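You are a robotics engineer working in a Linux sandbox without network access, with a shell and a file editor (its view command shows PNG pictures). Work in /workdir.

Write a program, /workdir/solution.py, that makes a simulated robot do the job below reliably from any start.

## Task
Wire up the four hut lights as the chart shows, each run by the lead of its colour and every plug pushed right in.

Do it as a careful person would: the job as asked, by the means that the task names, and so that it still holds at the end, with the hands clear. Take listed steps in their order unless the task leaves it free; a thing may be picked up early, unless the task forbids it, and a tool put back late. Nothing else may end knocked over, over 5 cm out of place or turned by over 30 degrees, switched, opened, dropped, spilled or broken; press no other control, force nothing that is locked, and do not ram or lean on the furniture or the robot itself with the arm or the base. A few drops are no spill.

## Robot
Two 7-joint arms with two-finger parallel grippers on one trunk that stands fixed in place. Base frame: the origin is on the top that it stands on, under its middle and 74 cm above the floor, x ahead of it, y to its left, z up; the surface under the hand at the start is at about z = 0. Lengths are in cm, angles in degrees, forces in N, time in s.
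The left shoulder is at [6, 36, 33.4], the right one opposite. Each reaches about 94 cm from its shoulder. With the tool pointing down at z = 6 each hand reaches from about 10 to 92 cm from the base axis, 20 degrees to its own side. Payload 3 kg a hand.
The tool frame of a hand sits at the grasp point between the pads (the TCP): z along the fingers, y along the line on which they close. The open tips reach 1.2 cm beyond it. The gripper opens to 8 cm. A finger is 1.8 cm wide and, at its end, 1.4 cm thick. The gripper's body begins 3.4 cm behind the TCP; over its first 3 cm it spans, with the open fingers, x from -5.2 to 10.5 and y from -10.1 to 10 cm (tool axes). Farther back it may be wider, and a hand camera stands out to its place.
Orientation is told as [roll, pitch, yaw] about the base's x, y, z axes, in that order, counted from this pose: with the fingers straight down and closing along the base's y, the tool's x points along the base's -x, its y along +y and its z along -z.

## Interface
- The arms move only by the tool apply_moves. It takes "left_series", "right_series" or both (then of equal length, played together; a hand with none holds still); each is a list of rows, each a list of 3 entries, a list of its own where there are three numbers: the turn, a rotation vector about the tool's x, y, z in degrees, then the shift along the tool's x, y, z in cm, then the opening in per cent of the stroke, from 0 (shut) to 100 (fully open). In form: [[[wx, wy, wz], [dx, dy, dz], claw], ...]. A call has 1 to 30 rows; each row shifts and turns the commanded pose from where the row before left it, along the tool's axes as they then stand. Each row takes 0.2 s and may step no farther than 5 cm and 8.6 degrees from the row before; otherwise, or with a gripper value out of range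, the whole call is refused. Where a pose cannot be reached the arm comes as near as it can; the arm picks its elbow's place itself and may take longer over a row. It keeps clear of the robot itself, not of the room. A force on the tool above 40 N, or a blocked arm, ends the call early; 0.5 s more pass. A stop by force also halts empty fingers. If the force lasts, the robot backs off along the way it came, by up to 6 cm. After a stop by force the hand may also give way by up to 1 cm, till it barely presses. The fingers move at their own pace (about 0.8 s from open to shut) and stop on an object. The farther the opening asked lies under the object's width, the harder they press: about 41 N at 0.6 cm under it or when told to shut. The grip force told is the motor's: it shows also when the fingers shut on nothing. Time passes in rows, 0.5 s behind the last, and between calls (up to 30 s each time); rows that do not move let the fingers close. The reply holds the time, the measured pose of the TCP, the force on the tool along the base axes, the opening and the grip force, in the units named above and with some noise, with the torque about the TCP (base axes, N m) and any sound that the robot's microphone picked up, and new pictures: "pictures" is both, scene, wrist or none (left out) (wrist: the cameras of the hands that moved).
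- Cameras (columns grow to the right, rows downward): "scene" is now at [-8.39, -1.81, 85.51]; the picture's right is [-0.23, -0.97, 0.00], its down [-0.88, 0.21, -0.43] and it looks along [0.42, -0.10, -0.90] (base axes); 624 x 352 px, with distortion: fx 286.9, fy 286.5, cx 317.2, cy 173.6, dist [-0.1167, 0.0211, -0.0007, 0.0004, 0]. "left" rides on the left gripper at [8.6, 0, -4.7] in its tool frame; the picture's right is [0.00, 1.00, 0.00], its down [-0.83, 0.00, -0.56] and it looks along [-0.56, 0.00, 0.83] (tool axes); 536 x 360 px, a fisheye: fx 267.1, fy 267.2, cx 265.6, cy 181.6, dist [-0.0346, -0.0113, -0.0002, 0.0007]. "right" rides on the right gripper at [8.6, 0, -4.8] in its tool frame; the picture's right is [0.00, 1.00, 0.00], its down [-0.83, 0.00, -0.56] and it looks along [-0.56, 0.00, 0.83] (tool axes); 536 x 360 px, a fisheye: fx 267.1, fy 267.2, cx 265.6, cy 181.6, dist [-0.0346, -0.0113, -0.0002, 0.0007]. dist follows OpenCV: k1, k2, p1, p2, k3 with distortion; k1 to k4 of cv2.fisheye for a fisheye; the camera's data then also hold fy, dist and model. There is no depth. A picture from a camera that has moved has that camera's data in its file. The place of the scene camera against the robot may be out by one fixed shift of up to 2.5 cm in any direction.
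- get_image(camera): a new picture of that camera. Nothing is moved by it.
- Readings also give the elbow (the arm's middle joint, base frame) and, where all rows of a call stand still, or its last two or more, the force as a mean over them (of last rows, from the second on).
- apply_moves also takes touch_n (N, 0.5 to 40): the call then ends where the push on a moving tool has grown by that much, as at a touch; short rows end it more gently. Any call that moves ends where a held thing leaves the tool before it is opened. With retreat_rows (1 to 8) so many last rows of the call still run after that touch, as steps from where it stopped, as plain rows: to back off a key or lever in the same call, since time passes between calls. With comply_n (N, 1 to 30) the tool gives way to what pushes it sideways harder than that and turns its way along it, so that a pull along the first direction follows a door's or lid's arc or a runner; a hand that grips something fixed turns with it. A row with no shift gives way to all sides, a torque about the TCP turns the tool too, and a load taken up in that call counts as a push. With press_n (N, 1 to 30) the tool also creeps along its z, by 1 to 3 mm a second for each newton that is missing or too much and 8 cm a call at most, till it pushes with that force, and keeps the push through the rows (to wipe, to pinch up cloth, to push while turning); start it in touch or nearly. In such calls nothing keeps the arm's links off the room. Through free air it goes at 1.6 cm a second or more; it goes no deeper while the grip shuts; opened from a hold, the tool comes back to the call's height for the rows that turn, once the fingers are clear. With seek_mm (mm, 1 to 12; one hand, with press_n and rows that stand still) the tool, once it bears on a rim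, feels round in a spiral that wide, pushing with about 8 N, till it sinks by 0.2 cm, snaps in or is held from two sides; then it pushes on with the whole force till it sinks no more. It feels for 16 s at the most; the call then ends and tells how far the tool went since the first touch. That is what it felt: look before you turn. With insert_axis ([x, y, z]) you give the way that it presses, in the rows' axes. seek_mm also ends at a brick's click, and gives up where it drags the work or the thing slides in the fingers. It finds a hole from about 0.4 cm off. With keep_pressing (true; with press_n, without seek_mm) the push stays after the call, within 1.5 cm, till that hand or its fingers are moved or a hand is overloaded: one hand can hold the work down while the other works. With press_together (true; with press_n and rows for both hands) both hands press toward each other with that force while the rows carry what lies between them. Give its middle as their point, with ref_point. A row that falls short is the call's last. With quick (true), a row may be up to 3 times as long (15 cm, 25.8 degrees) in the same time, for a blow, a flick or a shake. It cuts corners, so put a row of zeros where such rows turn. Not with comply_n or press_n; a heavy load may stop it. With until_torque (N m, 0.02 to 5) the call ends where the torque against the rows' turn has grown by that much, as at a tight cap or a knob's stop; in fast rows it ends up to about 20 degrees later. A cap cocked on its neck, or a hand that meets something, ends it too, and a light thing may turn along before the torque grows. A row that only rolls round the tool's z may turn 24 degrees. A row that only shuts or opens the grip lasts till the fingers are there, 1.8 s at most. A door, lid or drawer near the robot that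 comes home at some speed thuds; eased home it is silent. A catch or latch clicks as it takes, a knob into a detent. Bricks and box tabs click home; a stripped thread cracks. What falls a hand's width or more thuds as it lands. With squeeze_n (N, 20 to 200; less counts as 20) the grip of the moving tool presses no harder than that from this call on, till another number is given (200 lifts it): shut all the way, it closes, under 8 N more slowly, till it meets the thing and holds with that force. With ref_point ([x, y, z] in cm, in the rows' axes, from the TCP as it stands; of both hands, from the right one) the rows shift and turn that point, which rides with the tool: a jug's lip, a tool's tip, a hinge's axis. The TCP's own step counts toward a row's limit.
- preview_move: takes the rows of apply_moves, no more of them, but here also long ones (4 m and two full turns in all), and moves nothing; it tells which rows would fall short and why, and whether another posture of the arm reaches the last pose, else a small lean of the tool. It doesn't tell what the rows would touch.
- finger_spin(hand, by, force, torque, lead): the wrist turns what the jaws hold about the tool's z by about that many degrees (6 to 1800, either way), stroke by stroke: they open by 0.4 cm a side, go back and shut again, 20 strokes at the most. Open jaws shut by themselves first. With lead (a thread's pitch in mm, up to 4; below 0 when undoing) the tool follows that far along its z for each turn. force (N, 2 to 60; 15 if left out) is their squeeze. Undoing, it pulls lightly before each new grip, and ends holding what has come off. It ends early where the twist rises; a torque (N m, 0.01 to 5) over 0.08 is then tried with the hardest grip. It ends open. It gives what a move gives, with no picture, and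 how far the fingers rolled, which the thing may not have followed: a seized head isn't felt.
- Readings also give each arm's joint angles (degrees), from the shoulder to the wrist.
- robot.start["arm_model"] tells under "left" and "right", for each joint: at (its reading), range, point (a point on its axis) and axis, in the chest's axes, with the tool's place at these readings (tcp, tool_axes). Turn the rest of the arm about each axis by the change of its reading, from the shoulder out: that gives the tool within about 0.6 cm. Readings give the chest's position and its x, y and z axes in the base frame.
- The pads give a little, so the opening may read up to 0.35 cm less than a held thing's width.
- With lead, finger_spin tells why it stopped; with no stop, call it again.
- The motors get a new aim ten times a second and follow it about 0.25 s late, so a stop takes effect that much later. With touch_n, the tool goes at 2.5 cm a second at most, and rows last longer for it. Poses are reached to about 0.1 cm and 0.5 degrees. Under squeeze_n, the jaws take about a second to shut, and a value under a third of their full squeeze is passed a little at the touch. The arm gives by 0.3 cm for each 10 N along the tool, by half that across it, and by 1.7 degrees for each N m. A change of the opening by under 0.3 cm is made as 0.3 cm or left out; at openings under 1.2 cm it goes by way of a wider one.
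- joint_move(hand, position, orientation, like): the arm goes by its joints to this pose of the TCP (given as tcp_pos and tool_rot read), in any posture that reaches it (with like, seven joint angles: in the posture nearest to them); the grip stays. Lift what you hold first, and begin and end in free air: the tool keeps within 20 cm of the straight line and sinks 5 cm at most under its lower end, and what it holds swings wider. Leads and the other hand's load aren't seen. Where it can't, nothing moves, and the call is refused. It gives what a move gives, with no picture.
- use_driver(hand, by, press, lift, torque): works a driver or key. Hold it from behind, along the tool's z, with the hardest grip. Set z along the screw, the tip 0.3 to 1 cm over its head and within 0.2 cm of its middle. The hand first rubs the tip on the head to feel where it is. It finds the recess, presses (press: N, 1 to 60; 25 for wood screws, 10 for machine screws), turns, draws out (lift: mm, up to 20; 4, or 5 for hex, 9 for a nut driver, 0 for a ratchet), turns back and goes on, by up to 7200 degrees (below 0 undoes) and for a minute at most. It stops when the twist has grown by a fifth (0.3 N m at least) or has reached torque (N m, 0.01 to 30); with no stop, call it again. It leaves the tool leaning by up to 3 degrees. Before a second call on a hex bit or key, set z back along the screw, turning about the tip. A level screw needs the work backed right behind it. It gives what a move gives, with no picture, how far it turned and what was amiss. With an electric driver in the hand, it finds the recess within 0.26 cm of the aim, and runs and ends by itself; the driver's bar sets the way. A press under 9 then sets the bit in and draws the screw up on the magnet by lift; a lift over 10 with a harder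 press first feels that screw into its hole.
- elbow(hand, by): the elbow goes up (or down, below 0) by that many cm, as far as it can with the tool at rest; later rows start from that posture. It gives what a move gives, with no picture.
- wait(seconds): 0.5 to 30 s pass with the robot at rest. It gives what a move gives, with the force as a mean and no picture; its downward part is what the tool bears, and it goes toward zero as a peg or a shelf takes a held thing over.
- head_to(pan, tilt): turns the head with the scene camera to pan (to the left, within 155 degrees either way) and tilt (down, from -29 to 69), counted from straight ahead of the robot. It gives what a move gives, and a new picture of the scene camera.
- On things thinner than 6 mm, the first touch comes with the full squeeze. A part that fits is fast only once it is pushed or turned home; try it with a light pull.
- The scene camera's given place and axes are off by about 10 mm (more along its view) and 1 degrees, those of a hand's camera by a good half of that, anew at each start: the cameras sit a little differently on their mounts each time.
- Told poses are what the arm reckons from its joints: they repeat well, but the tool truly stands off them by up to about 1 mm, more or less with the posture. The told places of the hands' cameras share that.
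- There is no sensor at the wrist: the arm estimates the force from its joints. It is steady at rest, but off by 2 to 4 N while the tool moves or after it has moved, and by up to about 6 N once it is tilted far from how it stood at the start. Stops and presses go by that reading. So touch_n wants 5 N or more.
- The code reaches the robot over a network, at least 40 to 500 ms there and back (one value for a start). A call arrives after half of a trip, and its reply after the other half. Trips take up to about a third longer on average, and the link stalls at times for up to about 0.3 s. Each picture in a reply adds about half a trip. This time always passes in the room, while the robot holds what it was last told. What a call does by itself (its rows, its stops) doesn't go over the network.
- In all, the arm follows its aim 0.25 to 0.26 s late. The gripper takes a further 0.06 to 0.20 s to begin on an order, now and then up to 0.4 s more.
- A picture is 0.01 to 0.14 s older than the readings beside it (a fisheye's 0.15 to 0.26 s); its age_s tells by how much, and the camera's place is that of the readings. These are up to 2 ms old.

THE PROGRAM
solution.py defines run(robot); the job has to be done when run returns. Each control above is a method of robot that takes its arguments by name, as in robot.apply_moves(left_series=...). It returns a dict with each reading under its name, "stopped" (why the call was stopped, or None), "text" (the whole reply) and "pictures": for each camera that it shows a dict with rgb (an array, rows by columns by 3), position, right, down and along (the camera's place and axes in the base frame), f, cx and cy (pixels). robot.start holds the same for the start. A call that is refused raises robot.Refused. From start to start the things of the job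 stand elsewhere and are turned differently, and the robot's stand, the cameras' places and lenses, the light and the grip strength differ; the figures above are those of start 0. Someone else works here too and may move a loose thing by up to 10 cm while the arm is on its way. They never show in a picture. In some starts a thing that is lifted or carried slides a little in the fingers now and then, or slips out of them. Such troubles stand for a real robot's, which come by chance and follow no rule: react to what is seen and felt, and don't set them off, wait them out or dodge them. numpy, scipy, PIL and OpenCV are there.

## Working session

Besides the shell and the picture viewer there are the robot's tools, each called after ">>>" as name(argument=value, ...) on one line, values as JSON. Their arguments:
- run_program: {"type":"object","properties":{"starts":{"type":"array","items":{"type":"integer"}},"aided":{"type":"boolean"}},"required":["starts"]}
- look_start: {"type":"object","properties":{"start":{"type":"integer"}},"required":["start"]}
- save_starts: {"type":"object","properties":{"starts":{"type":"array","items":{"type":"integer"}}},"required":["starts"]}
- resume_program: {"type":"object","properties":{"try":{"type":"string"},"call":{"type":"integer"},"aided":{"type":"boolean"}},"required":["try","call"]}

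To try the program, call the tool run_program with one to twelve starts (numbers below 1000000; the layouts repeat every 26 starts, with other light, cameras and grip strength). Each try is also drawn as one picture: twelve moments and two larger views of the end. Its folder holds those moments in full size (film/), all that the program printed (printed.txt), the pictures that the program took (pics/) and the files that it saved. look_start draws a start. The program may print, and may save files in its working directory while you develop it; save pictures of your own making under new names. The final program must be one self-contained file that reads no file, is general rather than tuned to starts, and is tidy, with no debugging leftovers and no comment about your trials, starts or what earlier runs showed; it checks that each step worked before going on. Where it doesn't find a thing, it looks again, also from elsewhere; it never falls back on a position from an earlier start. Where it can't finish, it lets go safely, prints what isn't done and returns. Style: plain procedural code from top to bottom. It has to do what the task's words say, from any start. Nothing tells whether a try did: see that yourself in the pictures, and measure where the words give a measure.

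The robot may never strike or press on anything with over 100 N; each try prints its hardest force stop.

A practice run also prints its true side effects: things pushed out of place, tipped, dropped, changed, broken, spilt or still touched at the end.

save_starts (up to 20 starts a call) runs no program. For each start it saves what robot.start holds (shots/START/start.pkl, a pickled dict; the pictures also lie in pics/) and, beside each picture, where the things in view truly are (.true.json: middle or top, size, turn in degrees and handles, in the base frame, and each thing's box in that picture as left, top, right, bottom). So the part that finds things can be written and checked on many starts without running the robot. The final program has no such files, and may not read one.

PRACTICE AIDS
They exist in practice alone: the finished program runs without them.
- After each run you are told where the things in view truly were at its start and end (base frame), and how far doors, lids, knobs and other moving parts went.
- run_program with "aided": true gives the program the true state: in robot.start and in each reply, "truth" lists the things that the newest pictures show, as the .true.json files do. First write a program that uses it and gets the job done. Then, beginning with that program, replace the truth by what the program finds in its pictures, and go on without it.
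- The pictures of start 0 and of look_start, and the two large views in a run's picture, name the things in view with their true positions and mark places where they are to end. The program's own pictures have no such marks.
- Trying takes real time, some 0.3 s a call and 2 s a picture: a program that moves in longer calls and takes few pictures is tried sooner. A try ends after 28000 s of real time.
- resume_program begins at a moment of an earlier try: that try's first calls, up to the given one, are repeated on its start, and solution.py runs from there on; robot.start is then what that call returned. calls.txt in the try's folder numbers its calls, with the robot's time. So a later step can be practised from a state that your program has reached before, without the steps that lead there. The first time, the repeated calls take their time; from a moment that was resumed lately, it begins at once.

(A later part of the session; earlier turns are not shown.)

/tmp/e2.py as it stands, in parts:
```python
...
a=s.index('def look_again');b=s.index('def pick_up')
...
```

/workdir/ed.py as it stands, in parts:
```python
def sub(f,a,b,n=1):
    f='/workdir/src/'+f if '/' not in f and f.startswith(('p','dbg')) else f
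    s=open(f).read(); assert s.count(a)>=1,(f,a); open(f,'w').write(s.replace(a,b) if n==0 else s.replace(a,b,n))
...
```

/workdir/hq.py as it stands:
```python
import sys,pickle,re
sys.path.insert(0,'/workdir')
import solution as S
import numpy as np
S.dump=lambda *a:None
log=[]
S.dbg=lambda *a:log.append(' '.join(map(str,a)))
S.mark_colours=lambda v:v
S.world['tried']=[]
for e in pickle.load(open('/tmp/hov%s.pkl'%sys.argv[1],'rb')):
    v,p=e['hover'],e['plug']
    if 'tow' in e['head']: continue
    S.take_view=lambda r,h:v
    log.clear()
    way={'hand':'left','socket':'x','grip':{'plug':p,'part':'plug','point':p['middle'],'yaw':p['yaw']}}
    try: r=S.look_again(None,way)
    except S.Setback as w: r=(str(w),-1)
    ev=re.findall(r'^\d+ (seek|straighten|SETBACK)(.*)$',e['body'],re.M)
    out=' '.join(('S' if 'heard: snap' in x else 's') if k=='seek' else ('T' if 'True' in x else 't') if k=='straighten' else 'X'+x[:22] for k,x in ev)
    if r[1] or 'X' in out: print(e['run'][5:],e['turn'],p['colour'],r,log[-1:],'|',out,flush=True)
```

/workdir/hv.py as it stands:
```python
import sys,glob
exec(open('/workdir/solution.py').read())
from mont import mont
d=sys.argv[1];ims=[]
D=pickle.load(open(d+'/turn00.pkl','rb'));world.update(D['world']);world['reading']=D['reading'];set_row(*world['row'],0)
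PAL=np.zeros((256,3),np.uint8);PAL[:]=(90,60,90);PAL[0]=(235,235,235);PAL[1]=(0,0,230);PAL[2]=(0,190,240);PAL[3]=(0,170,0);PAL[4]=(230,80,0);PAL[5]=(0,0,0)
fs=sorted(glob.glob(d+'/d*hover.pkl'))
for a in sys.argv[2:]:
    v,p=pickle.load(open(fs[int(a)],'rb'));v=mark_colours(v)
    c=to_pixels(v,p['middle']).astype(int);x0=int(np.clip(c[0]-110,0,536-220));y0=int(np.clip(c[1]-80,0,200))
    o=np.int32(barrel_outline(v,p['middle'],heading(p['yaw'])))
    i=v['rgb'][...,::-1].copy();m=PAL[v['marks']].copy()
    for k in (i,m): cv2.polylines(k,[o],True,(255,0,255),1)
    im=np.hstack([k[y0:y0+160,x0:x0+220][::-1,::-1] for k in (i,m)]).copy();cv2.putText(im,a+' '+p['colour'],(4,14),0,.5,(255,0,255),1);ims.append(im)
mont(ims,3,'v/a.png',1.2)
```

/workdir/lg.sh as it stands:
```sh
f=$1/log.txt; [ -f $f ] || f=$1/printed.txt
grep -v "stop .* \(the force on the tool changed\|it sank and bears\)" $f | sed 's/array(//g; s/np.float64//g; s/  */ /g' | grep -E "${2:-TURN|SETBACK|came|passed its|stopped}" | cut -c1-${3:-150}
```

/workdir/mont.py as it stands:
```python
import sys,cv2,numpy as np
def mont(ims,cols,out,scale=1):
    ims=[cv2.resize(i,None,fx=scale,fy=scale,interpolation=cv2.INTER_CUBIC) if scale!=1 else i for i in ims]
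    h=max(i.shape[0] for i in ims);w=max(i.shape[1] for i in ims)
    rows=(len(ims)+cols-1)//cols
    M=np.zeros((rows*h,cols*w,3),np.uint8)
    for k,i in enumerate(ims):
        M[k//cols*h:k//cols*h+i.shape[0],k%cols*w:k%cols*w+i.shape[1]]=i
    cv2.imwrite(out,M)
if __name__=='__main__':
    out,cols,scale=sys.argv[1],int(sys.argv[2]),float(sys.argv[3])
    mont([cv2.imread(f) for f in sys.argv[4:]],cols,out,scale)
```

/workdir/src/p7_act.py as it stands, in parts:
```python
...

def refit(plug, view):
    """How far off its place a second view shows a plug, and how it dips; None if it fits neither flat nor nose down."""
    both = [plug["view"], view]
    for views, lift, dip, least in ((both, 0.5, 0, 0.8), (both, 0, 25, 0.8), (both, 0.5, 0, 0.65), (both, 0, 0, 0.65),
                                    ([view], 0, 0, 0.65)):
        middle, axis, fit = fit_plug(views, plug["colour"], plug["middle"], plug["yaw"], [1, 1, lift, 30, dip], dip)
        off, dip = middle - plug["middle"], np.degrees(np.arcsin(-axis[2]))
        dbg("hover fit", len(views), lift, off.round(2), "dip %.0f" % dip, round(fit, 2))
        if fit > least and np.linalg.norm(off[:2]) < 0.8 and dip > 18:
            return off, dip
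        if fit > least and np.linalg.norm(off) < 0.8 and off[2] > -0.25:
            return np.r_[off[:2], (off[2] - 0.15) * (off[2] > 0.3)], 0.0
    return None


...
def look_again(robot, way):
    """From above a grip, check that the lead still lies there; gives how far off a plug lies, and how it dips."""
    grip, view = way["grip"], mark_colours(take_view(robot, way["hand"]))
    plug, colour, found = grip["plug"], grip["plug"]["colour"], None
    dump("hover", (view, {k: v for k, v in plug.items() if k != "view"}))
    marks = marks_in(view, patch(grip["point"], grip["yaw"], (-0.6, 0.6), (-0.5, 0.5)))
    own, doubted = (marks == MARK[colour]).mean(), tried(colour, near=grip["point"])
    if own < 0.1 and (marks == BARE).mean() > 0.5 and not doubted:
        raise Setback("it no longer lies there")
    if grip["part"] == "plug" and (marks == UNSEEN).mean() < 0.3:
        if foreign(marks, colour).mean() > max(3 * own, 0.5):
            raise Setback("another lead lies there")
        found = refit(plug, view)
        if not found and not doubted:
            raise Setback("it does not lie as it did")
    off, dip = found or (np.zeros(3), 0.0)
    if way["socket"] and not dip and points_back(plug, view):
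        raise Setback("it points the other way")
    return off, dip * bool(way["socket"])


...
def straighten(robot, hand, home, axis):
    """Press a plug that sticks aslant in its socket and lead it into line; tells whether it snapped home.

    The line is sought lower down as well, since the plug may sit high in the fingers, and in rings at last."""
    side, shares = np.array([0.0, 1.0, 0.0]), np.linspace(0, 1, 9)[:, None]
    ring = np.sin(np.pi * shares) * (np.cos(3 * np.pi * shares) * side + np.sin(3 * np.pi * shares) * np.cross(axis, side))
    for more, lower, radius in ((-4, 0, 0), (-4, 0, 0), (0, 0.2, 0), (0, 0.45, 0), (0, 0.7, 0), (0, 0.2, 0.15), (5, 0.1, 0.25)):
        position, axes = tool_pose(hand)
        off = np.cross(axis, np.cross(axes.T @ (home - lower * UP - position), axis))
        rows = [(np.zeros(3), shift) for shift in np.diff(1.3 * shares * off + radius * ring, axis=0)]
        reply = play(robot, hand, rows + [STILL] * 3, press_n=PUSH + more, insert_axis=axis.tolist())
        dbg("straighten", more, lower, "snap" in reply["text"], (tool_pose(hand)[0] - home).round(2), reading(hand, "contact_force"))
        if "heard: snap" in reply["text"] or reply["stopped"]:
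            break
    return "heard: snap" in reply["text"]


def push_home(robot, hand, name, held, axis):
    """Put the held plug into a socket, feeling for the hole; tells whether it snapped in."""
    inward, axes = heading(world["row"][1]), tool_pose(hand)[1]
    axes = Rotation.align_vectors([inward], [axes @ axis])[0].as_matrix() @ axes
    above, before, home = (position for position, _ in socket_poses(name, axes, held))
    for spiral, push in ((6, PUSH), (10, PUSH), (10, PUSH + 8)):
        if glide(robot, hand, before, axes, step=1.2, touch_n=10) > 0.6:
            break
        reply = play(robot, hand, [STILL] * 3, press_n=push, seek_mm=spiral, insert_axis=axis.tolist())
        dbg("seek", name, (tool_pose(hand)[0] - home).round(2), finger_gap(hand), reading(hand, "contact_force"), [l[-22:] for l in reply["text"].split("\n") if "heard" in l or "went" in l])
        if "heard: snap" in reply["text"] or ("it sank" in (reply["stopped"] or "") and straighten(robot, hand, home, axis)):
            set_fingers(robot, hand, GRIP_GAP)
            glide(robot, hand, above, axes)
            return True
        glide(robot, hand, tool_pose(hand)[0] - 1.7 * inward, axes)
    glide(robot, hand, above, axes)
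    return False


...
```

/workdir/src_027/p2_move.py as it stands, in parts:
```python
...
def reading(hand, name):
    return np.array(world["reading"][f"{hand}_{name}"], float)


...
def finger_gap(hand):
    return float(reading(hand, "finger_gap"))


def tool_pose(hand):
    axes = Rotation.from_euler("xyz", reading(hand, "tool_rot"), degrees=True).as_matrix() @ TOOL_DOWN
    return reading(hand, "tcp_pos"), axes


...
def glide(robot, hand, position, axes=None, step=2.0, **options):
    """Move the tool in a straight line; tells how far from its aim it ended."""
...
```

```bash
cd /workdir; for s in 271 273 261 265 267 270; do echo "== $s $(grep -c TURN runs/030_start$s/log.txt) turns"; sh lg.sh runs/030_start$s "SETBACK|press|came|follow|straighten|spare|passed its|dip [1-9]|no route" 130; done
```

```text
== 271 20 turns
107 hover fit 2 0 [0. 0.12 0.47] dip 24 0.9
120 follow stopped left [ -2. -21. 25. 168. -2. 49. -73.] [ 35.2 -13.8 9.7 163.6 -8.3 41.1 -40.9] stopped (left hand): the held th
120 SETBACK the left arm was stopped on its way
140 no route for yellow left None [37.11 17.15 0.7 ] 350 30
207 hover fit 2 0 [-0.62 1.17 1.23] dip 56 0.3
263 hover fit 2 0 [-0.2 -0.05 0.93] dip 42 0.4
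615 no route for blue right blue hut [ 27.52 -10.3 0.7 ] -102 30
615 no route for blue right blue hut [ 27.52 -10.3 0.7 ] -82 30
615 no route for blue right blue hut [ 27.52 -10.3 0.7 ] -122 30
615 no route for blue right blue hut [ 27.52 -10.3 0.7 ] -62 30
615 no route for blue right blue hut [ 27.52 -10.3 0.7 ] -142 30
632 hover fit 2 0 [-0.03 0.17 0.14] dip 6 0.82
706 no route for blue left 2 [25.62 2.8 0.7 ] 87 12
775 hover fit 2 0 [-0.09 0.14 0.17] dip 8 0.65
972 hover fit 2 0 [0.04 0.06 0.13] dip 6 0.87
1057 straighten -4 0 True [-0.04 0.02 -0.11] [-14.9 4.7 -1.8]
1076 no route for red left red hut [23.91 28.14 0.7 ] 117 30
1115 straighten -4 0 False [-0.29 0.05 -0.02] [-16.5 -7.3 5.1]
1118 straighten -4 0 False [-0.29 0.04 -0.03] [-15.6 -4.5 4.1]
1121 straighten 0 0.2 False [-0.27 0.02 -0.12] [-19.7 -6. 6.5]
1124 straighten 0 0.45 False [-0.21 0.03 -0.43] [-19.8 -6.7 8.2]
1126 straighten 0 0.7 False [-0.12 -0.06 -0.67] [-18.6 -7.7 11.3]
1129 straighten 0 0.2 False [-0.12 -0.08 -0.66] [-19.9 -7.9 0.4]
1132 straighten 5 0.1 False [-0.11 -0.05 -0.28] [-25. -7.9 -6.8]
1173 SETBACK it did not go in
1201 no route for red left red hut [24.38 27.65 0.7 ] 103 30
1212 hover fit 2 0 [-0.1 -0.06 0.09] dip 4 0.97
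== 273 24 turns
201 no route for blue left None [35.97 14.18 0.7 ] 358 30
270 stop left stopped in row 1 (left hand): the force on the tool passed its limit at 40 N (the readings are from after the stop);
273 SETBACK it did not come up
358 hover fit 2 0 [-0. 0.03 0.08] dip 4 0.88
395 no route for green left 4 [23.61 2.17 0.7 ] 99 30
395 no route for green left 4 [23.62 2.08 0.7 ] 99 12
584 no route for blue right blue hut [ 27.61 -15.08 0.7 ] -78 30
625 no route for blue right blue hut [ 27.41 -29.57 0.7 ] -101 30
625 no route for blue right blue hut [ 27.41 -29.57 0.7 ] -121 30
645 hover fit 2 0 [-0.03 0.07 0.14] dip 6 0.52
677 no route for blue right blue hut [ 27.64 -21.69 0.7 ] -96 30
677 no route for blue right blue hut [ 27.64 -21.69 0.7 ] -116 30
677 no route for blue right blue hut [ 27.64 -21.69 0.7 ] -76 30
677 no route for blue right blue hut [ 27.64 -21.69 0.7 ] -136 30
774 no route for blue right blue hut [ 27.73 -21.84 0.7 ] -102 30
811 no route for blue right blue hut [ 29.4 -33.13 0.7 ] -106 30
1260 follow off left [ 42.7 1.4 20.7 162.9 -82.3 54. -193.2] 1
== 261 18 turns
151 no route for red left None [25.39 8.67 0.7 ] 94 8
162 hover fit 2 0 [0.03 0.16 0.47] dip 24 0.93
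369 hover fit 2 0 [0.07 0.03 0.26] dip 12 0.73
553 no route for blue right blue hut [27.27 -7.27 0.7 ] -79 30
553 no route for blue right blue hut [27.27 -7.27 0.7 ] -99 30
553 no route for blue right blue hut [27.27 -7.27 0.7 ] -59 30
553 no route for blue right blue hut [27.27 -7.27 0.7 ] -119 30
652 no route for blue left 2 [24.95 2.63 0.7 ] 93 12
887 no route for yellow left yellow hut [30.17 36.55 0.7 ] 118 30
1012 no route for red left red hut [24.95 28.49 0.7 ] 107 30
== 265 25 turns
185 follow stopped left [ 98. 18. -97. 150. -150. -21. -193.] [ 98.5 16.4 -94.9 149.3 -155. -19.6 -186.6] stopped (left hand): the
185 SETBACK the left arm was stopped on its way
512 hover fit 2 0 [ 0.02 -0.03 0.05] dip 2 0.88
591 straighten -4 0 True [-0.02 0. -0.07] [-13.9 -1.8 -3.8]
708 no route for blue right blue hut [27.47 -7.26 0.7 ] -82 30
708 no route for blue right blue hut [27.47 -7.26 0.7 ] -102 30
708 no route for blue right blue hut [27.47 -7.26 0.7 ] -62 30
718 SETBACK the right arm found no way
771 stop left stopped in row 1 (left hand): the force on the tool passed its limit at 40 N (the readings are from after the stop);
771 SETBACK the fingers did not get it
836 no route for blue left 2 [ 30.41 -23.36 0.7 ] 79 12
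880 straighten -4 0 True [-0. -0.03 -0.14] [-11.8 1.3 -2.8]
903 no route for blue left blue hut [ 30.36 -23.43 0.7 ] 65 30
903 no route for blue left blue hut [ 30.36 -23.43 0.7 ] 45 30
963 no route for blue left blue hut [ 26.53 -16.56 0.7 ] 70 30
1371 straighten -4 0 False [ 0.61 -0.13 0.41] [-17. 10.3 14.1]
1374 straighten -4 0 False [ 0.63 -0.2 0.18] [-15.8 6.7 21. ]
1376 stop left stopped in row 4 (left hand): the force on the tool passed its limit at 40 N (the readings are from after the stop)
1376 straighten 0 0.2 False [ 0.63 -0.27 -0.15] [0. 2.5 0.9]
1385 stop left stopped in row 3 (left hand): the force on the tool passed its limit at 40 N (the readings are from after the stop)
1387 SETBACK it did not go in
1485 straighten -4 0 True [-0.1 0.01 0. ] [-24.1 2.1 5. ]
== 267 24 turns
166 hover fit 2 0 [-0.28 0.28 0.88] dip 40 0.36
263 no route for blue left None [33.19 12.94 0.7 ] 348 30
388 hover fit 2 0 [0. 0.04 0.13] dip 6 0.6
527 no route for blue right None [23.41 16.53 0.7 ] 98 8
576 no route for blue right blue hut [ 27.41 -10.24 0.7 ] -90 30
576 no route for blue right blue hut [ 27.41 -10.24 0.7 ] -70 30
576 no route for blue right blue hut [ 27.41 -10.24 0.7 ] -110 30
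576 no route for blue right blue hut [ 27.41 -10.24 0.7 ] -130 30
576 no route for blue right blue hut [ 27.41 -10.24 0.7 ] -50 30
589 SETBACK the right arm found no way
676 hover fit 2 0 [-0.14 0.21 1.16] dip 52 0.98
682 SETBACK the fingers did not get it
855 no route for blue left blue hut [ 27.44 -26.27 0.7 ] 88 30
904 no route for blue left blue hut [ 26.36 -16.18 0.7 ] 70 30
904 no route for blue right blue hut [ 26.36 -16.18 0.7 ] 10 30
947 straighten -4 0 True [-0.46 -0.03 -0.01] [-15.7 -3.1 4.8]
1329 no route for red left red hut [24.09 28.39 0.7 ] 113 30
== 270 18 turns
103 no route for yellow left None [32.93 10.29 0.7 ] 51 30
114 hover fit 2 0 [-0.01 0.03 0.04] dip 2 0.8
154 no route for yellow left None [32.86 10.27 0.7 ] 52 30
154 no route for red left None [24.38 21.61 0.7 ] 91 30
208 no route for red left None [24.34 21.63 0.7 ] 89 30
208 no route for red left None [24.34 21.63 0.7 ] 109 30
269 no route for red left None [24.37 21.63 0.7 ] 92 30
356 SETBACK the fingers did not get it
443 hover fit 2 0 [0.03 0.05 0.2 ] dip 9 0.85
632 no route for blue right blue hut [27.2 -7.38 0.7 ] -78 30
632 no route for blue right blue hut [27.2 -7.38 0.7 ] -98 30
632 no route for blue right blue hut [27.2 -7.38 0.7 ] -58 30
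632 no route for blue right blue hut [27.2 -7.38 0.7 ] -118 30
696 no route for blue left 2 [24.58 2.61 0.7 ] 93 12
926 no route for yellow left yellow hut [30.08 36.39 0.7 ] 118 30
```

View /workdir/runs/030_start265/film.png

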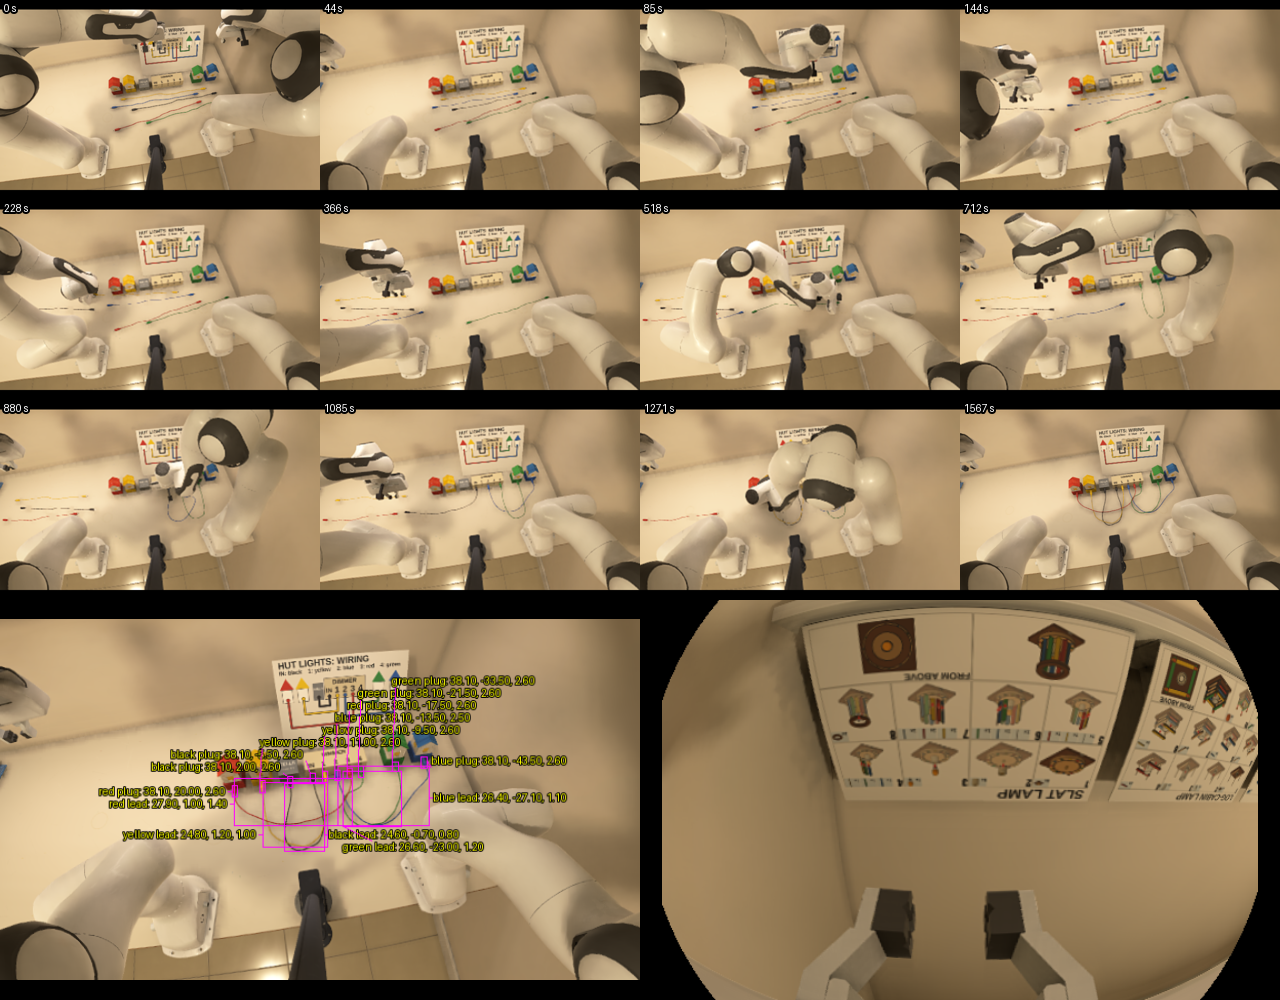

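```bash
cd /workdir && w(){ awk -v a=$2 -v b=$3 '$1>=a && $1<=b' runs/030_start$1/log.txt | sed 's/array(//g; s/  */ /g' | grep -v "no route for\|no carry" | cut -c1-260; echo; }; w 271 90 135; w 273 245 300; w 265 160 190; w 265 745 775; w 265 1320 1490; w 271 1076 1260; w 267 655 685; w 270 335 360
```

```text
98 TURN 0 black [28.1 7.1] 89 left tow plug [28.1 7.1] to [40.4 89.5] turn -180 tilt -12 tips 0.33 cost 2.41 cpu 2.1
107 hover fit 2 0.5 [ 0.04 -0.1 -0.63] dip -0 0.95
107 hover fit 2 0 [0. 0.12 0.47] dip 24 0.9
114 shut 1.13 short 0.06 [28.08 6.95 2.2 ] [ 0.7 -0.6 -0.5]
120 follow stopped left [ -2. -21. 25. 168. -2. 49. -73.] [ 35.2 -13.8 9.7 163.6 -8.3 41.1 -40.9] stopped (left hand): the held thing left the tool; the commanded pose is now the measured one
120 SETBACK the left arm was stopped on its way

250 TURN 3 yellow [38.3 3.3] 77 left tow cord [ 36. -10.1] to [47.4 76.8] turn 56 tilt -12 tips -0.05 cost 4.34 cpu 3.2
270 stop left stopped in row 1 (left hand): the force on the tool passed its limit at 40 N (the readings are from after the stop); the commanded pose is now the mea
270 shut 0.2 short 0.13 [35.63 -9.84 1.44] [ 0.1 -0.9 1.2]
273 SETBACK it did not come up
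295 TURN 4 yellow [34. 3.7] 92 left tow plug [34. 3.7] to [47.4 90.5] turn -90 tilt 8 tips 0.33 cost 3.22 cpu 1.7

172 hover fit 2 0.5 [0. 0. 0.] dip -0 0.91
179 shut 2.57 short 0.08 [34.49 16.65 1.84] [-0.7 2.3 -1.2]
185 follow stopped left [ 98. 18. -97. 150. -150. -21. -193.] [ 98.5 16.4 -94.9 149.3 -155. -19.6 -186.6] stopped (left hand): the held thing left the tool; the commanded pose is now the measured one
185 SETBACK the left arm was stopped on its way

749 refused it found no way there; nothing moved right [ 27. -19. 21. 97. 2. 70. 31.] [ 0. -60. 0. 110. 0. 60. 0.] [ 2.3 65.8 4.6 15.5 26.7 15.9 15. ]
750 refused it found no way there; nothing moved right [ 13. -40. 10. 104. 1. 65. 15.] [ 0. -60. 0. 110. 0. 60. 0.] [ 3.3 75.7 7.6 18.6 26.7 37.2 15. ]
771 stop left stopped in row 1 (left hand): the force on the tool passed its limit at 40 N (the readings are from after the stop); the commanded pose is now the mea
771 shut 0.96 short 0.11 [25.86 0.05 1.37] [ 1. 3.4 -0.5]
771 SETBACK the fingers did not get it

1321 shut 1.22 short 0.05 [30.04 49.28 1.64] [-0.5 2.8 -0.7]
1355 seek 3 [-0.59 -0.05 0.51] 1.25 [-10.2 13.5 -4.6] ['h: [0.41, -0.05, 0.51]']
1368 stop left stopped in row 3 (left hand): it sank and bears again, or is held from two sides; the commanded pose is now the measured one
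1368 seek 3 [0.62 0.01 0.48] 1.22 [-3.2 4.4 -1.3] ['uch: [1.67, 0.11, 0.5]']
1371 straighten -4 0 False [ 0.61 -0.13 0.41] [-17. 10.3 14.1]
1374 straighten -4 0 False [ 0.63 -0.2 0.18] [-15.8 6.7 21. ]
1376 stop left stopped in row 4 (left hand): the force on the tool passed its limit at 40 N (the readings are from after the stop); the commanded pose is now the mea
1376 straighten 0 0.2 False [ 0.63 -0.27 -0.15] [0. 2.5 0.9]
1385 stop left stopped in row 3 (left hand): the force on the tool passed its limit at 40 N (the readings are from after the stop); the commanded pose is now the mea
1385 seek 3 [ 0.58 -0.22 0.2 ] 0.0 [-1.1 3.1 -2.1] ['ouch: [0.0, -0.3, 0.2]']
1387 SETBACK it did not go in
1407 TURN 22 red [ 31. -23.2] -51 left tow plug [ 31. -23.2] to [ 29.5 -31.5] turn 0 tilt 8 tips 0.33 cost 0.62 cpu 0.6
1415 hover fit 2 0.5 [-0. -0.03 0.01] dip -0 0.95
1423 shut 1.22 short 0.05 [ 30.92 -23.13 1.69] [1.6 2.3 0.7]
1448 TURN 23 red [24.1 20.9] 89 left red hut turn 0 tilt 30 tips 0.12 cost 0.90 cpu 0.7
1458 hover fit 2 0.5 [-0. 0.01 -0. ] dip -0 0.97
1465 shut 1.25 short 0.05 [24.13 20.21 1.56] [0.6 1.5 0.8]
1482 stop left stopped in row 3 (left hand): it sank and bears again, or is held from two sides; the commanded pose is now the measured one
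1482 seek red hut [-0.57 0.08 0.03] 1.25 [-0.2 0.9 -2.1] ['ouch: [0.3, 0.1, 0.03]']
1485 straighten -4 0 True [-0.1 0.01 0. ] [-24.1 2.1 5. ]

1076 TURN 18 red [23.9 28.3] 97 right red hut turn 20 tilt 30 tips 0.12 cost 1.75 cpu 1.7
1092 hover fit 2 0.5 [-0.05 -0.01 -0.14] dip -0 0.95
1098 shut 1.22 short 0.16 [24.13 27.7 1.82] [ 0.9 -2.7 4.3]
1112 stop right stopped in row 3 (right hand): it sank and bears again, or is held from two sides; the commanded pose is now the measured one
1112 seek red hut [-0.34 0.02 0.07] 1.22 [-2.3 -2.5 1. ] ['h: [0.58, -0.05, 0.07]']
1115 straighten -4 0 False [-0.29 0.05 -0.02] [-16.5 -7.3 5.1]
1118 straighten -4 0 False [-0.29 0.04 -0.03] [-15.6 -4.5 4.1]
1121 straighten 0 0.2 False [-0.27 0.02 -0.12] [-19.7 -6. 6.5]
1124 straighten 0 0.45 False [-0.21 0.03 -0.43] [-19.8 -6.7 8.2]
1126 straighten 0 0.7 False [-0.12 -0.06 -0.67] [-18.6 -7.7 11.3]
1129 straighten 0 0.2 False [-0.12 -0.08 -0.66] [-19.9 -7.9 0.4]
1132 straighten 5 0.1 False [-0.11 -0.05 -0.28] [-25. -7.9 -6.8]
1152 seek red hut [ 0.01 -0.03 0. ] 1.19 [-6.3 -0.4 -3.2] [': [0.45, -0.04, -0.12]']
1171 seek red hut [ 0.12 -0.09 -0.01] 1.19 [-10.3 0.6 2.7] [': [0.29, -0.05, -0.01]']
1173 SETBACK it did not go in
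1201 TURN 19 red [24.3 27.8] 103 right red hut turn 0 tilt 30 tips 0.12 cost 2.88 cpu 1.4
1212 hover fit 2 0.5 [-0.09 0.02 -0.04] dip -0 0.77
1212 hover fit 2 0 [-0.1 -0.06 0.09] dip 4 0.97
1219 shut 1.22 short 0.07 [24.38 27.12 1.65] [ 0.7 -2.2 2.1]
1234 stop right stopped in row 3 (right hand): it sank and bears again, or is held from two sides; the commanded pose is now the measured one
1234 seek red hut [-0.04 -0.04 0.19] 1.22 [-3.2 -2.4 1.7] ['h: [0.96, -0.07, 0.21]', 'heard: snap']

666 TURN 11 blue [ 31.4 -20.3] 102 left tow plug [ 31.4 -20.3] to [ 29.5 -31.6] turn -160 tilt 30 tips 0.33 cost 2.15 cpu 0.9
676 hover fit 2 0.5 [-0.14 0.18 1.11] dip -0 0.72
676 hover fit 2 0 [-0.14 0.21 1.16] dip 52 0.98
682 shut 0.0 short 0.07 [ 30.97 -19.59 3.01] [ 0.4 -0.7 -0.1]
682 SETBACK the fingers did not get it

356 shut 0.03 short 0.10 [18.71 -6.77 1.51] [0.5 0. 5.4]
356 SETBACK the fingers did not get it
```

```bash
cd /workdir && cat > gs.py <<'EOF'
import re,glob,collections,sys
T=collections.defaultdict(list)
for f in sorted(sum([glob.glob('runs/%s_start*/log.txt'%r) for r in sys.argv[1:]],[])):
    for m in re.finditer(r'TURN (\d+) (.*)\n((?:(?!.*TURN).*\n)*)',open(f).read()):
        h,b=m.group(2),m.group(3)
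        turn=abs(int(re.search(r'turn (\S+)',h).group(1)));tilt=re.search(r'tilt (\S+)',h).group(1)
        kind='cord' if 'tow cord' in h else 'tow' if 'tow plug' in h else 'plug'
        if kind=='tow': kind+=' 90' if turn==90 else ''
        sb=re.findall(r'SETBACK (.{0,22})',b); r=(sb[0] if sb else 'ok')+('+40N' if 'passed its' in b else '')+('+left' if 'held thing left' in b else '')
        T[kind,tilt].append(r)
        if '+' in r: print(f[5:17],m.group(1),h[:100],'|',r,re.findall(r'shut (.*)',b))
for k in sorted(T): print(k,dict(collections.Counter(T[k])))
EOF
python gs.py 024 027 030 | sed 's/  */ /g'; grep -n "^ *[0-9]* .*26[89]\.\|^ *[0-9]* .*27[0-3]\." runs/030_start273/calls.txt | head; head -3 runs/030_start273/calls.txt | cut -c1-200
```

```text
024_start158 17 blue [32.4 28.1] 50 right blue hut turn 0 tilt 30 tips 0.12 cost 3.51 cpu 1.1 | it did not go in+40N ['1.25 short 0.04 [31.7 27.82 2.19] [1.6 0.5 1.2]']
024_start174 4 green [ 24.6 -18.4] -98 left green hut turn 0 tilt 30 tips 0.12 cost 2.06 cpu 1.5 | ok+40N ['1.22 short 0.10 [ 24.72 -17.79 1.61] [-0.9 2. 1.5]']
024_start174 9 blue [ 19.3 -16.7] -145 left blue hut turn 0 tilt 30 tips 0.12 cost 2.25 cpu 6.3 | ok+40N ['1.22 short 0.06 [ 19.88 -16.21 1.61] [-1.8 0.9 -0.4]']
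027_start216 9 black [36.6 42.4] -103 left IN turn 0 tilt 12 tips 0.12 cost 1.73 cpu 1.7 | ok+40N ['1.26 short 0.07 [36.68 42.87 1.42] [-1.2 0.7 0.2]']
027_start216 23 black [27.6 21.3] 79 right cells turn 0 tilt 12 tips 0.12 cost 2.81 cpu 1.0 | it did not go in+40N ['1.28 short 0.10 [27.49 20.9 1.56] [-1.6 0.5 0.8]']
027_start232 3 blue [37.4 44.3] 51 left tow cord [35.6 39.1] to [22.4 77.6] turn -147 tilt 8 tips -0.05 cost 4.65 c | ok+40N ['0.26 short 0.12 [35.64 39.32 1.35] [ 1.7 -0.3 1. ]']
030_start265 1 yellow [35.1 16.6] 90 left tow plug [35.1 16.6] to [47.4 95.5] turn -90 tilt 30 tips 0.33 cost 3.11 | the left arm was stopp+left ['2.57 short 0.08 [34.49 16.65 1.84] [-0.7 2.3 -1.2]']
030_start265 12 blue [27.5 -7.5] -77 left tow cord [26. -0.] to [ 27.5 -25.5] turn -3 tilt 8 tips -0.05 cost 2.42 cp | the fingers did not ge+40N ['0.96 short 0.11 [25.86 0.05 1.37] [ 1. 3.4 -0.5]']
030_start265 21 red [30.1 48.7] -89 left 3 turn 0 tilt 30 tips 0.12 cost 2.06 cpu 1.6 | it did not go in+40N ['1.22 short 0.05 [30.04 49.28 1.64] [-0.5 2.8 -0.7]']
030_start271 0 black [28.1 7.1] 89 left tow plug [28.1 7.1] to [40.4 89.5] turn -180 tilt -12 tips 0.33 cost 2.41 | the left arm was stopp+left ['1.13 short 0.06 [28.08 6.95 2.2 ] [ 0.7 -0.6 -0.5]']
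030_start273 3 yellow [38.3 3.3] 77 left tow cord [ 36. -10.1] to [47.4 76.8] turn 56 tilt -12 tips -0.05 cost 4. | it did not come up+40N ['0.2 short 0.13 [35.63 -9.84 1.44] [ 0.1 -0.9 1.2]']
('cord', '-12') {'ok': 4, 'it did not come up+40N': 1}
('cord', '30') {'ok': 9, 'the fingers did not ge': 1}
('cord', '8') {'ok': 8, 'it no longer lies ther': 1, 'ok+40N': 1, 'the fingers did not ge+40N': 1}
('plug', '12') {'ok': 75, 'it did not go in': 7, 'ok+40N': 1, 'the left arm found no ': 1, 'it did not go in+40N': 1}
('plug', '30') {'ok': 82, 'it does not lie as it ': 2, 'it did not go in+40N': 2, 'ok+40N': 2, 'it did not go in': 6, 'the fingers did not ge': 1, 'the right arm found no': 1}
('tow', '-12') {'ok': 18, 'the left arm was stopp+left': 1}
('tow', '30') {'ok': 22, 'the fingers did not ge': 1}
('tow', '8') {'ok': 77, 'the right arm found no': 1}
('tow 90', '30') {'the left arm was stopp+left': 1, 'ok': 1}
('tow 90', '8') {'ok': 3, 'it did not come up': 1}
175:175 269.3 s apply_moves
176:176 270.2 s apply_moves
177:177 272.7 s apply_moves
178:178 273.9 s apply_moves
789:789 1268.3 s apply_moves
790:790 1269.3 s apply_moves
791:791 1270.9 s joint_move
792:792 1273.0 s joint_move
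1 1.6 s apply_moves
2 3.5 s apply_moves
3 8.5 s apply_moves
```

```bash
cd /workdir && python - <<'EOF'
import glob,re
for d,t in (('030_start267',11),('030_start271',0),('030_start265',21),('030_start271',18)):
    L=open('runs/'+d+'/log.txt').read()
    print(d,re.search(r'TURN %d .*'%t,L).group(0),len(glob.glob('runs/'+d+'/d*hover.pkl')),len(re.findall('TURN',L)))
EOF
python hv.py runs/030_start267 10 11 12 && cp v/a.png v/a1.png && python hv.py runs/030_start265 19 20 21 && cp v/a.png v/a2.png && python hv.py runs/030_start271 0 18 19 && python - <<'EOF'
import cv2,numpy as np
cv2.imwrite('/workdir/v/a.png',np.vstack([cv2.imread('/workdir/v/'+n) for n in ('a1.png','a2.png','a.png')]))
EOF
```

```text
030_start267 TURN 11 blue [ 31.4 -20.3] 102 left tow plug [ 31.4 -20.3] to [ 29.5 -31.6] turn -160 tilt 30 tips 0.33 cost 2.15 cpu 0.9 23 24
030_start271 TURN 0 black [28.1  7.1] 89 left tow plug [28.1  7.1] to [40.4 89.5] turn -180 tilt -12 tips 0.33 cost 2.41 cpu 2.1 20 20
030_start265 TURN 21 red [30.1 48.7] -89 left 3 turn 0 tilt 30 tips 0.12 cost 2.06 cpu 1.6 24 25
030_start271 TURN 18 red [23.9 28.3] 97 right red hut turn 20 tilt 30 tips 0.12 cost 1.75 cpu 1.7 20 20
```

View /workdir/v/a.png

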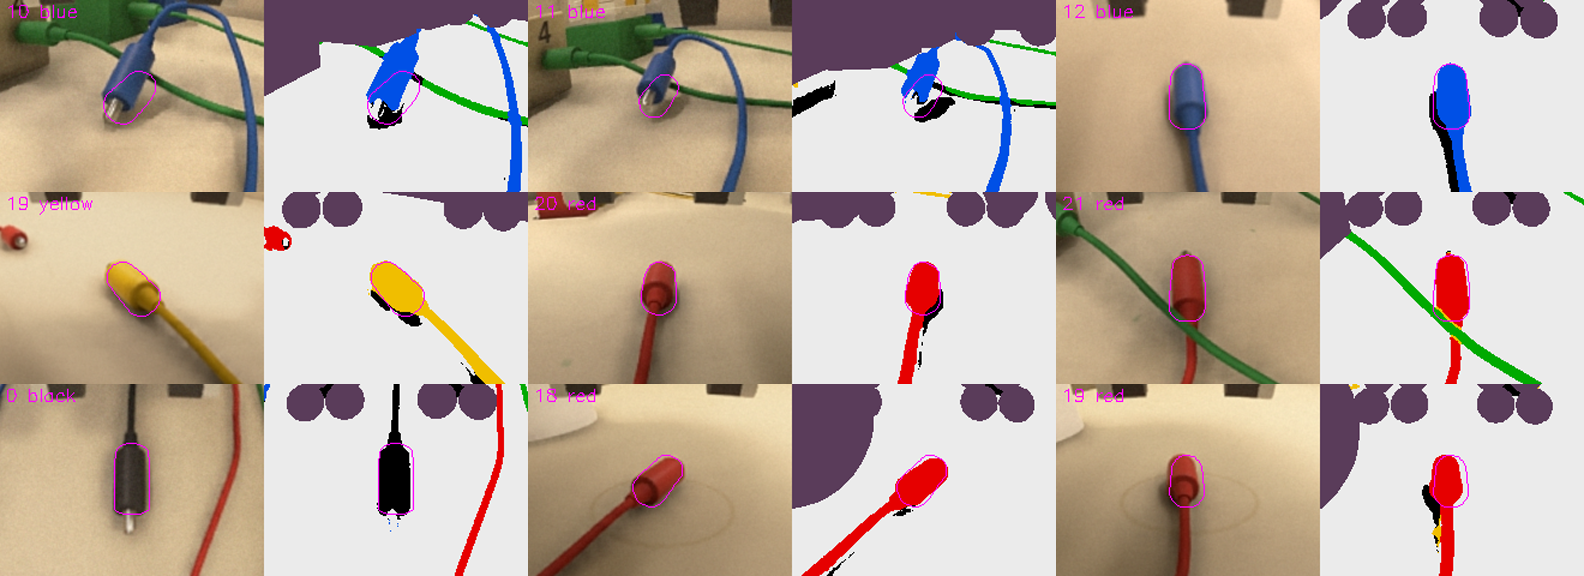

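```bash
cd /workdir && cat > /tmp/e3.py <<'EOF'
from ed import sub
A='src/p7_act.py'
sub(A,'''def refit(plug, view):
    """How far off its place a second view shows a plug, and how it dips; None if it fits neither flat nor nose down."""
    both = [plug["view"], view]
    for views, lift, dip, least in ((both, 0.5, 0, 0.8), (both, 0, 25, 0.8), (both, 0.5, 0, 0.65), (both, 0, 0, 0.65),
                                    ([view], 0, 0, 0.65)):
''','''def refit(plug, view, from_behind):
    """How far off its place a second view shows a plug, and how it dips, which shows from behind; None if nothing fits."""
    both = [plug["view"], view]
    for views, lift, dip, least in ((both, 0.5, 0, 0.8), (both, 0, 0, 0.8), (both, 0, 25 * from_behind, 0.8),
                                    (both, 0.5, 0, 0.65), (both, 0, 0, 0.65), ([view], 0, 0, 0.65)):
''')
sub(A,'found = refit(plug, view)','found = refit(plug, view, bool(way["socket"]))')
sub(A,'return off, dip * bool(way["socket"])','return off, dip')
sub(A,'''        if "heard: snap" in reply["text"] or reply["stopped"]:
            break''','''        sideways = np.linalg.norm(np.cross(axes @ axis, reading(hand, "contact_force")))
        if "heard: snap" in reply["text"] or reply["stopped"] or sideways > 18:
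            break''')
sub(A,'''        if glide(robot, hand, before, axes, step=1.2, touch_n=10) > 0.6:
            break''','''        if finger_gap(hand) < 1.0 or glide(robot, hand, before, axes, step=1.2, touch_n=10) > 0.6:
            break''')
sub(A,'''        if "heard: snap" in reply["text"] or ("it sank" in (reply["stopped"] or "") and straighten(robot, hand, home, axis)):''',
'''        sank, slid = "it sank" in (reply["stopped"] or ""), (tool_pose(hand)[0] - home) @ inward > 0.5
        if "heard: snap" in reply["text"] or (sank and not slid and straighten(robot, hand, home, axis)):''')
sub(A,'''        glide(robot, hand, tool_pose(hand)[0] - 1.7 * inward, axes)
''','''        glide(robot, hand, tool_pose(hand)[0] - 1.7 * inward, axes)
        if slid:
            break
''')
EOF
PYTHONPATH=. python /tmp/e3.py && sh mk.sh 
(python hq.py 0 > /tmp/hp0.txt &  python hq.py 1 > /tmp/hp1.txt; wait); cat /tmp/hp0.txt /tmp/hp1.txt | sed 's/array(//g; s/np.float64//g; s/  */ /g' | cut -c1-150 | grep "158\|174\|216"
```

```text
024_start158 16 blue ([-0.03, -0.11, 0.47]), (24.292604943725497)) ['hover fit 2 0 [-0.03 -0.11 0.47] dip 24 0.98'] | X it does not lie as it
024_start158 17 blue ([-0.09, 0.17, 0.49]), (25.54438596753036)) ['hover fit 2 0 [-0.09 0.17 0.49] dip 26 0.95'] | s s s X it did not go in
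024_start174 10 blue ([-0.1 , 0.12, 0.42]), (20.959887475277185)) ['hover fit 2 0 [-0.1 0.12 0.42] dip 21 0.93'] | s
027_start216 10 black ('it points the other way', -1) ['hover fit 2 0.5 [-0.05 -0.02 0.15] dip -0 0.92'] | s s s t t t t t X it did not go in
027_start216 14 black ([ 0.05, -0.03, 0.49]), (25.11754983782414)) ['hover fit 2 0 [ 0.05 -0.03 0.49] dip 25 0.93'] | s t t t t t s t t t t t s X it d
027_start216 17 black ([0.18, 0.05, 1.02]), (46.0031203212353)) ['hover fit 2 0 [0.18 0.05 1.02] dip 46 1.0'] | s s t t t t t s X it did not go in
027_start216 18 black ([ 0.1 , -0.02, 0.49]), (25.170393795593775)) ['hover fit 2 0 [ 0.1 -0.02 0.49] dip 25 0.9'] | s t t t t t s s X it did not go i
027_start216 19 black ([ 0.01, -0.06, 0.46]), (23.423328766731146)) ['hover fit 2 0 [ 0.01 -0.06 0.46] dip 23 0.9'] | s s t t t t t s X it did not go 
027_start216 20 black ([ 0.04, -0.02, 0.52]), (27.707209518729236)) ['hover fit 2 0 [ 0.04 -0.02 0.52] dip 28 0.92'] | s t t t t t s t t t t t s t t t
027_start216 22 black ([-0.06, -0.05, 0.5 ]), (25.931059378253657)) ['hover fit 2 0 [-0.06 -0.05 0.5 ] dip 26 0.82'] | X it does not lie as it
027_start216 23 black ([-0.09, -0.09, 0.54]), (28.475693577946064)) ['hover fit 2 0 [-0.09 -0.09 0.54] dip 28 0.88'] | s t t t t t s t t t t t s X it 
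027_start216 24 black ([-0.11, -0.06, 0.5 ]), (26.18653041883564)) ['hover fit 2 0 [-0.11 -0.06 0.5 ] dip 26 0.88'] | X the fingers did not g
```

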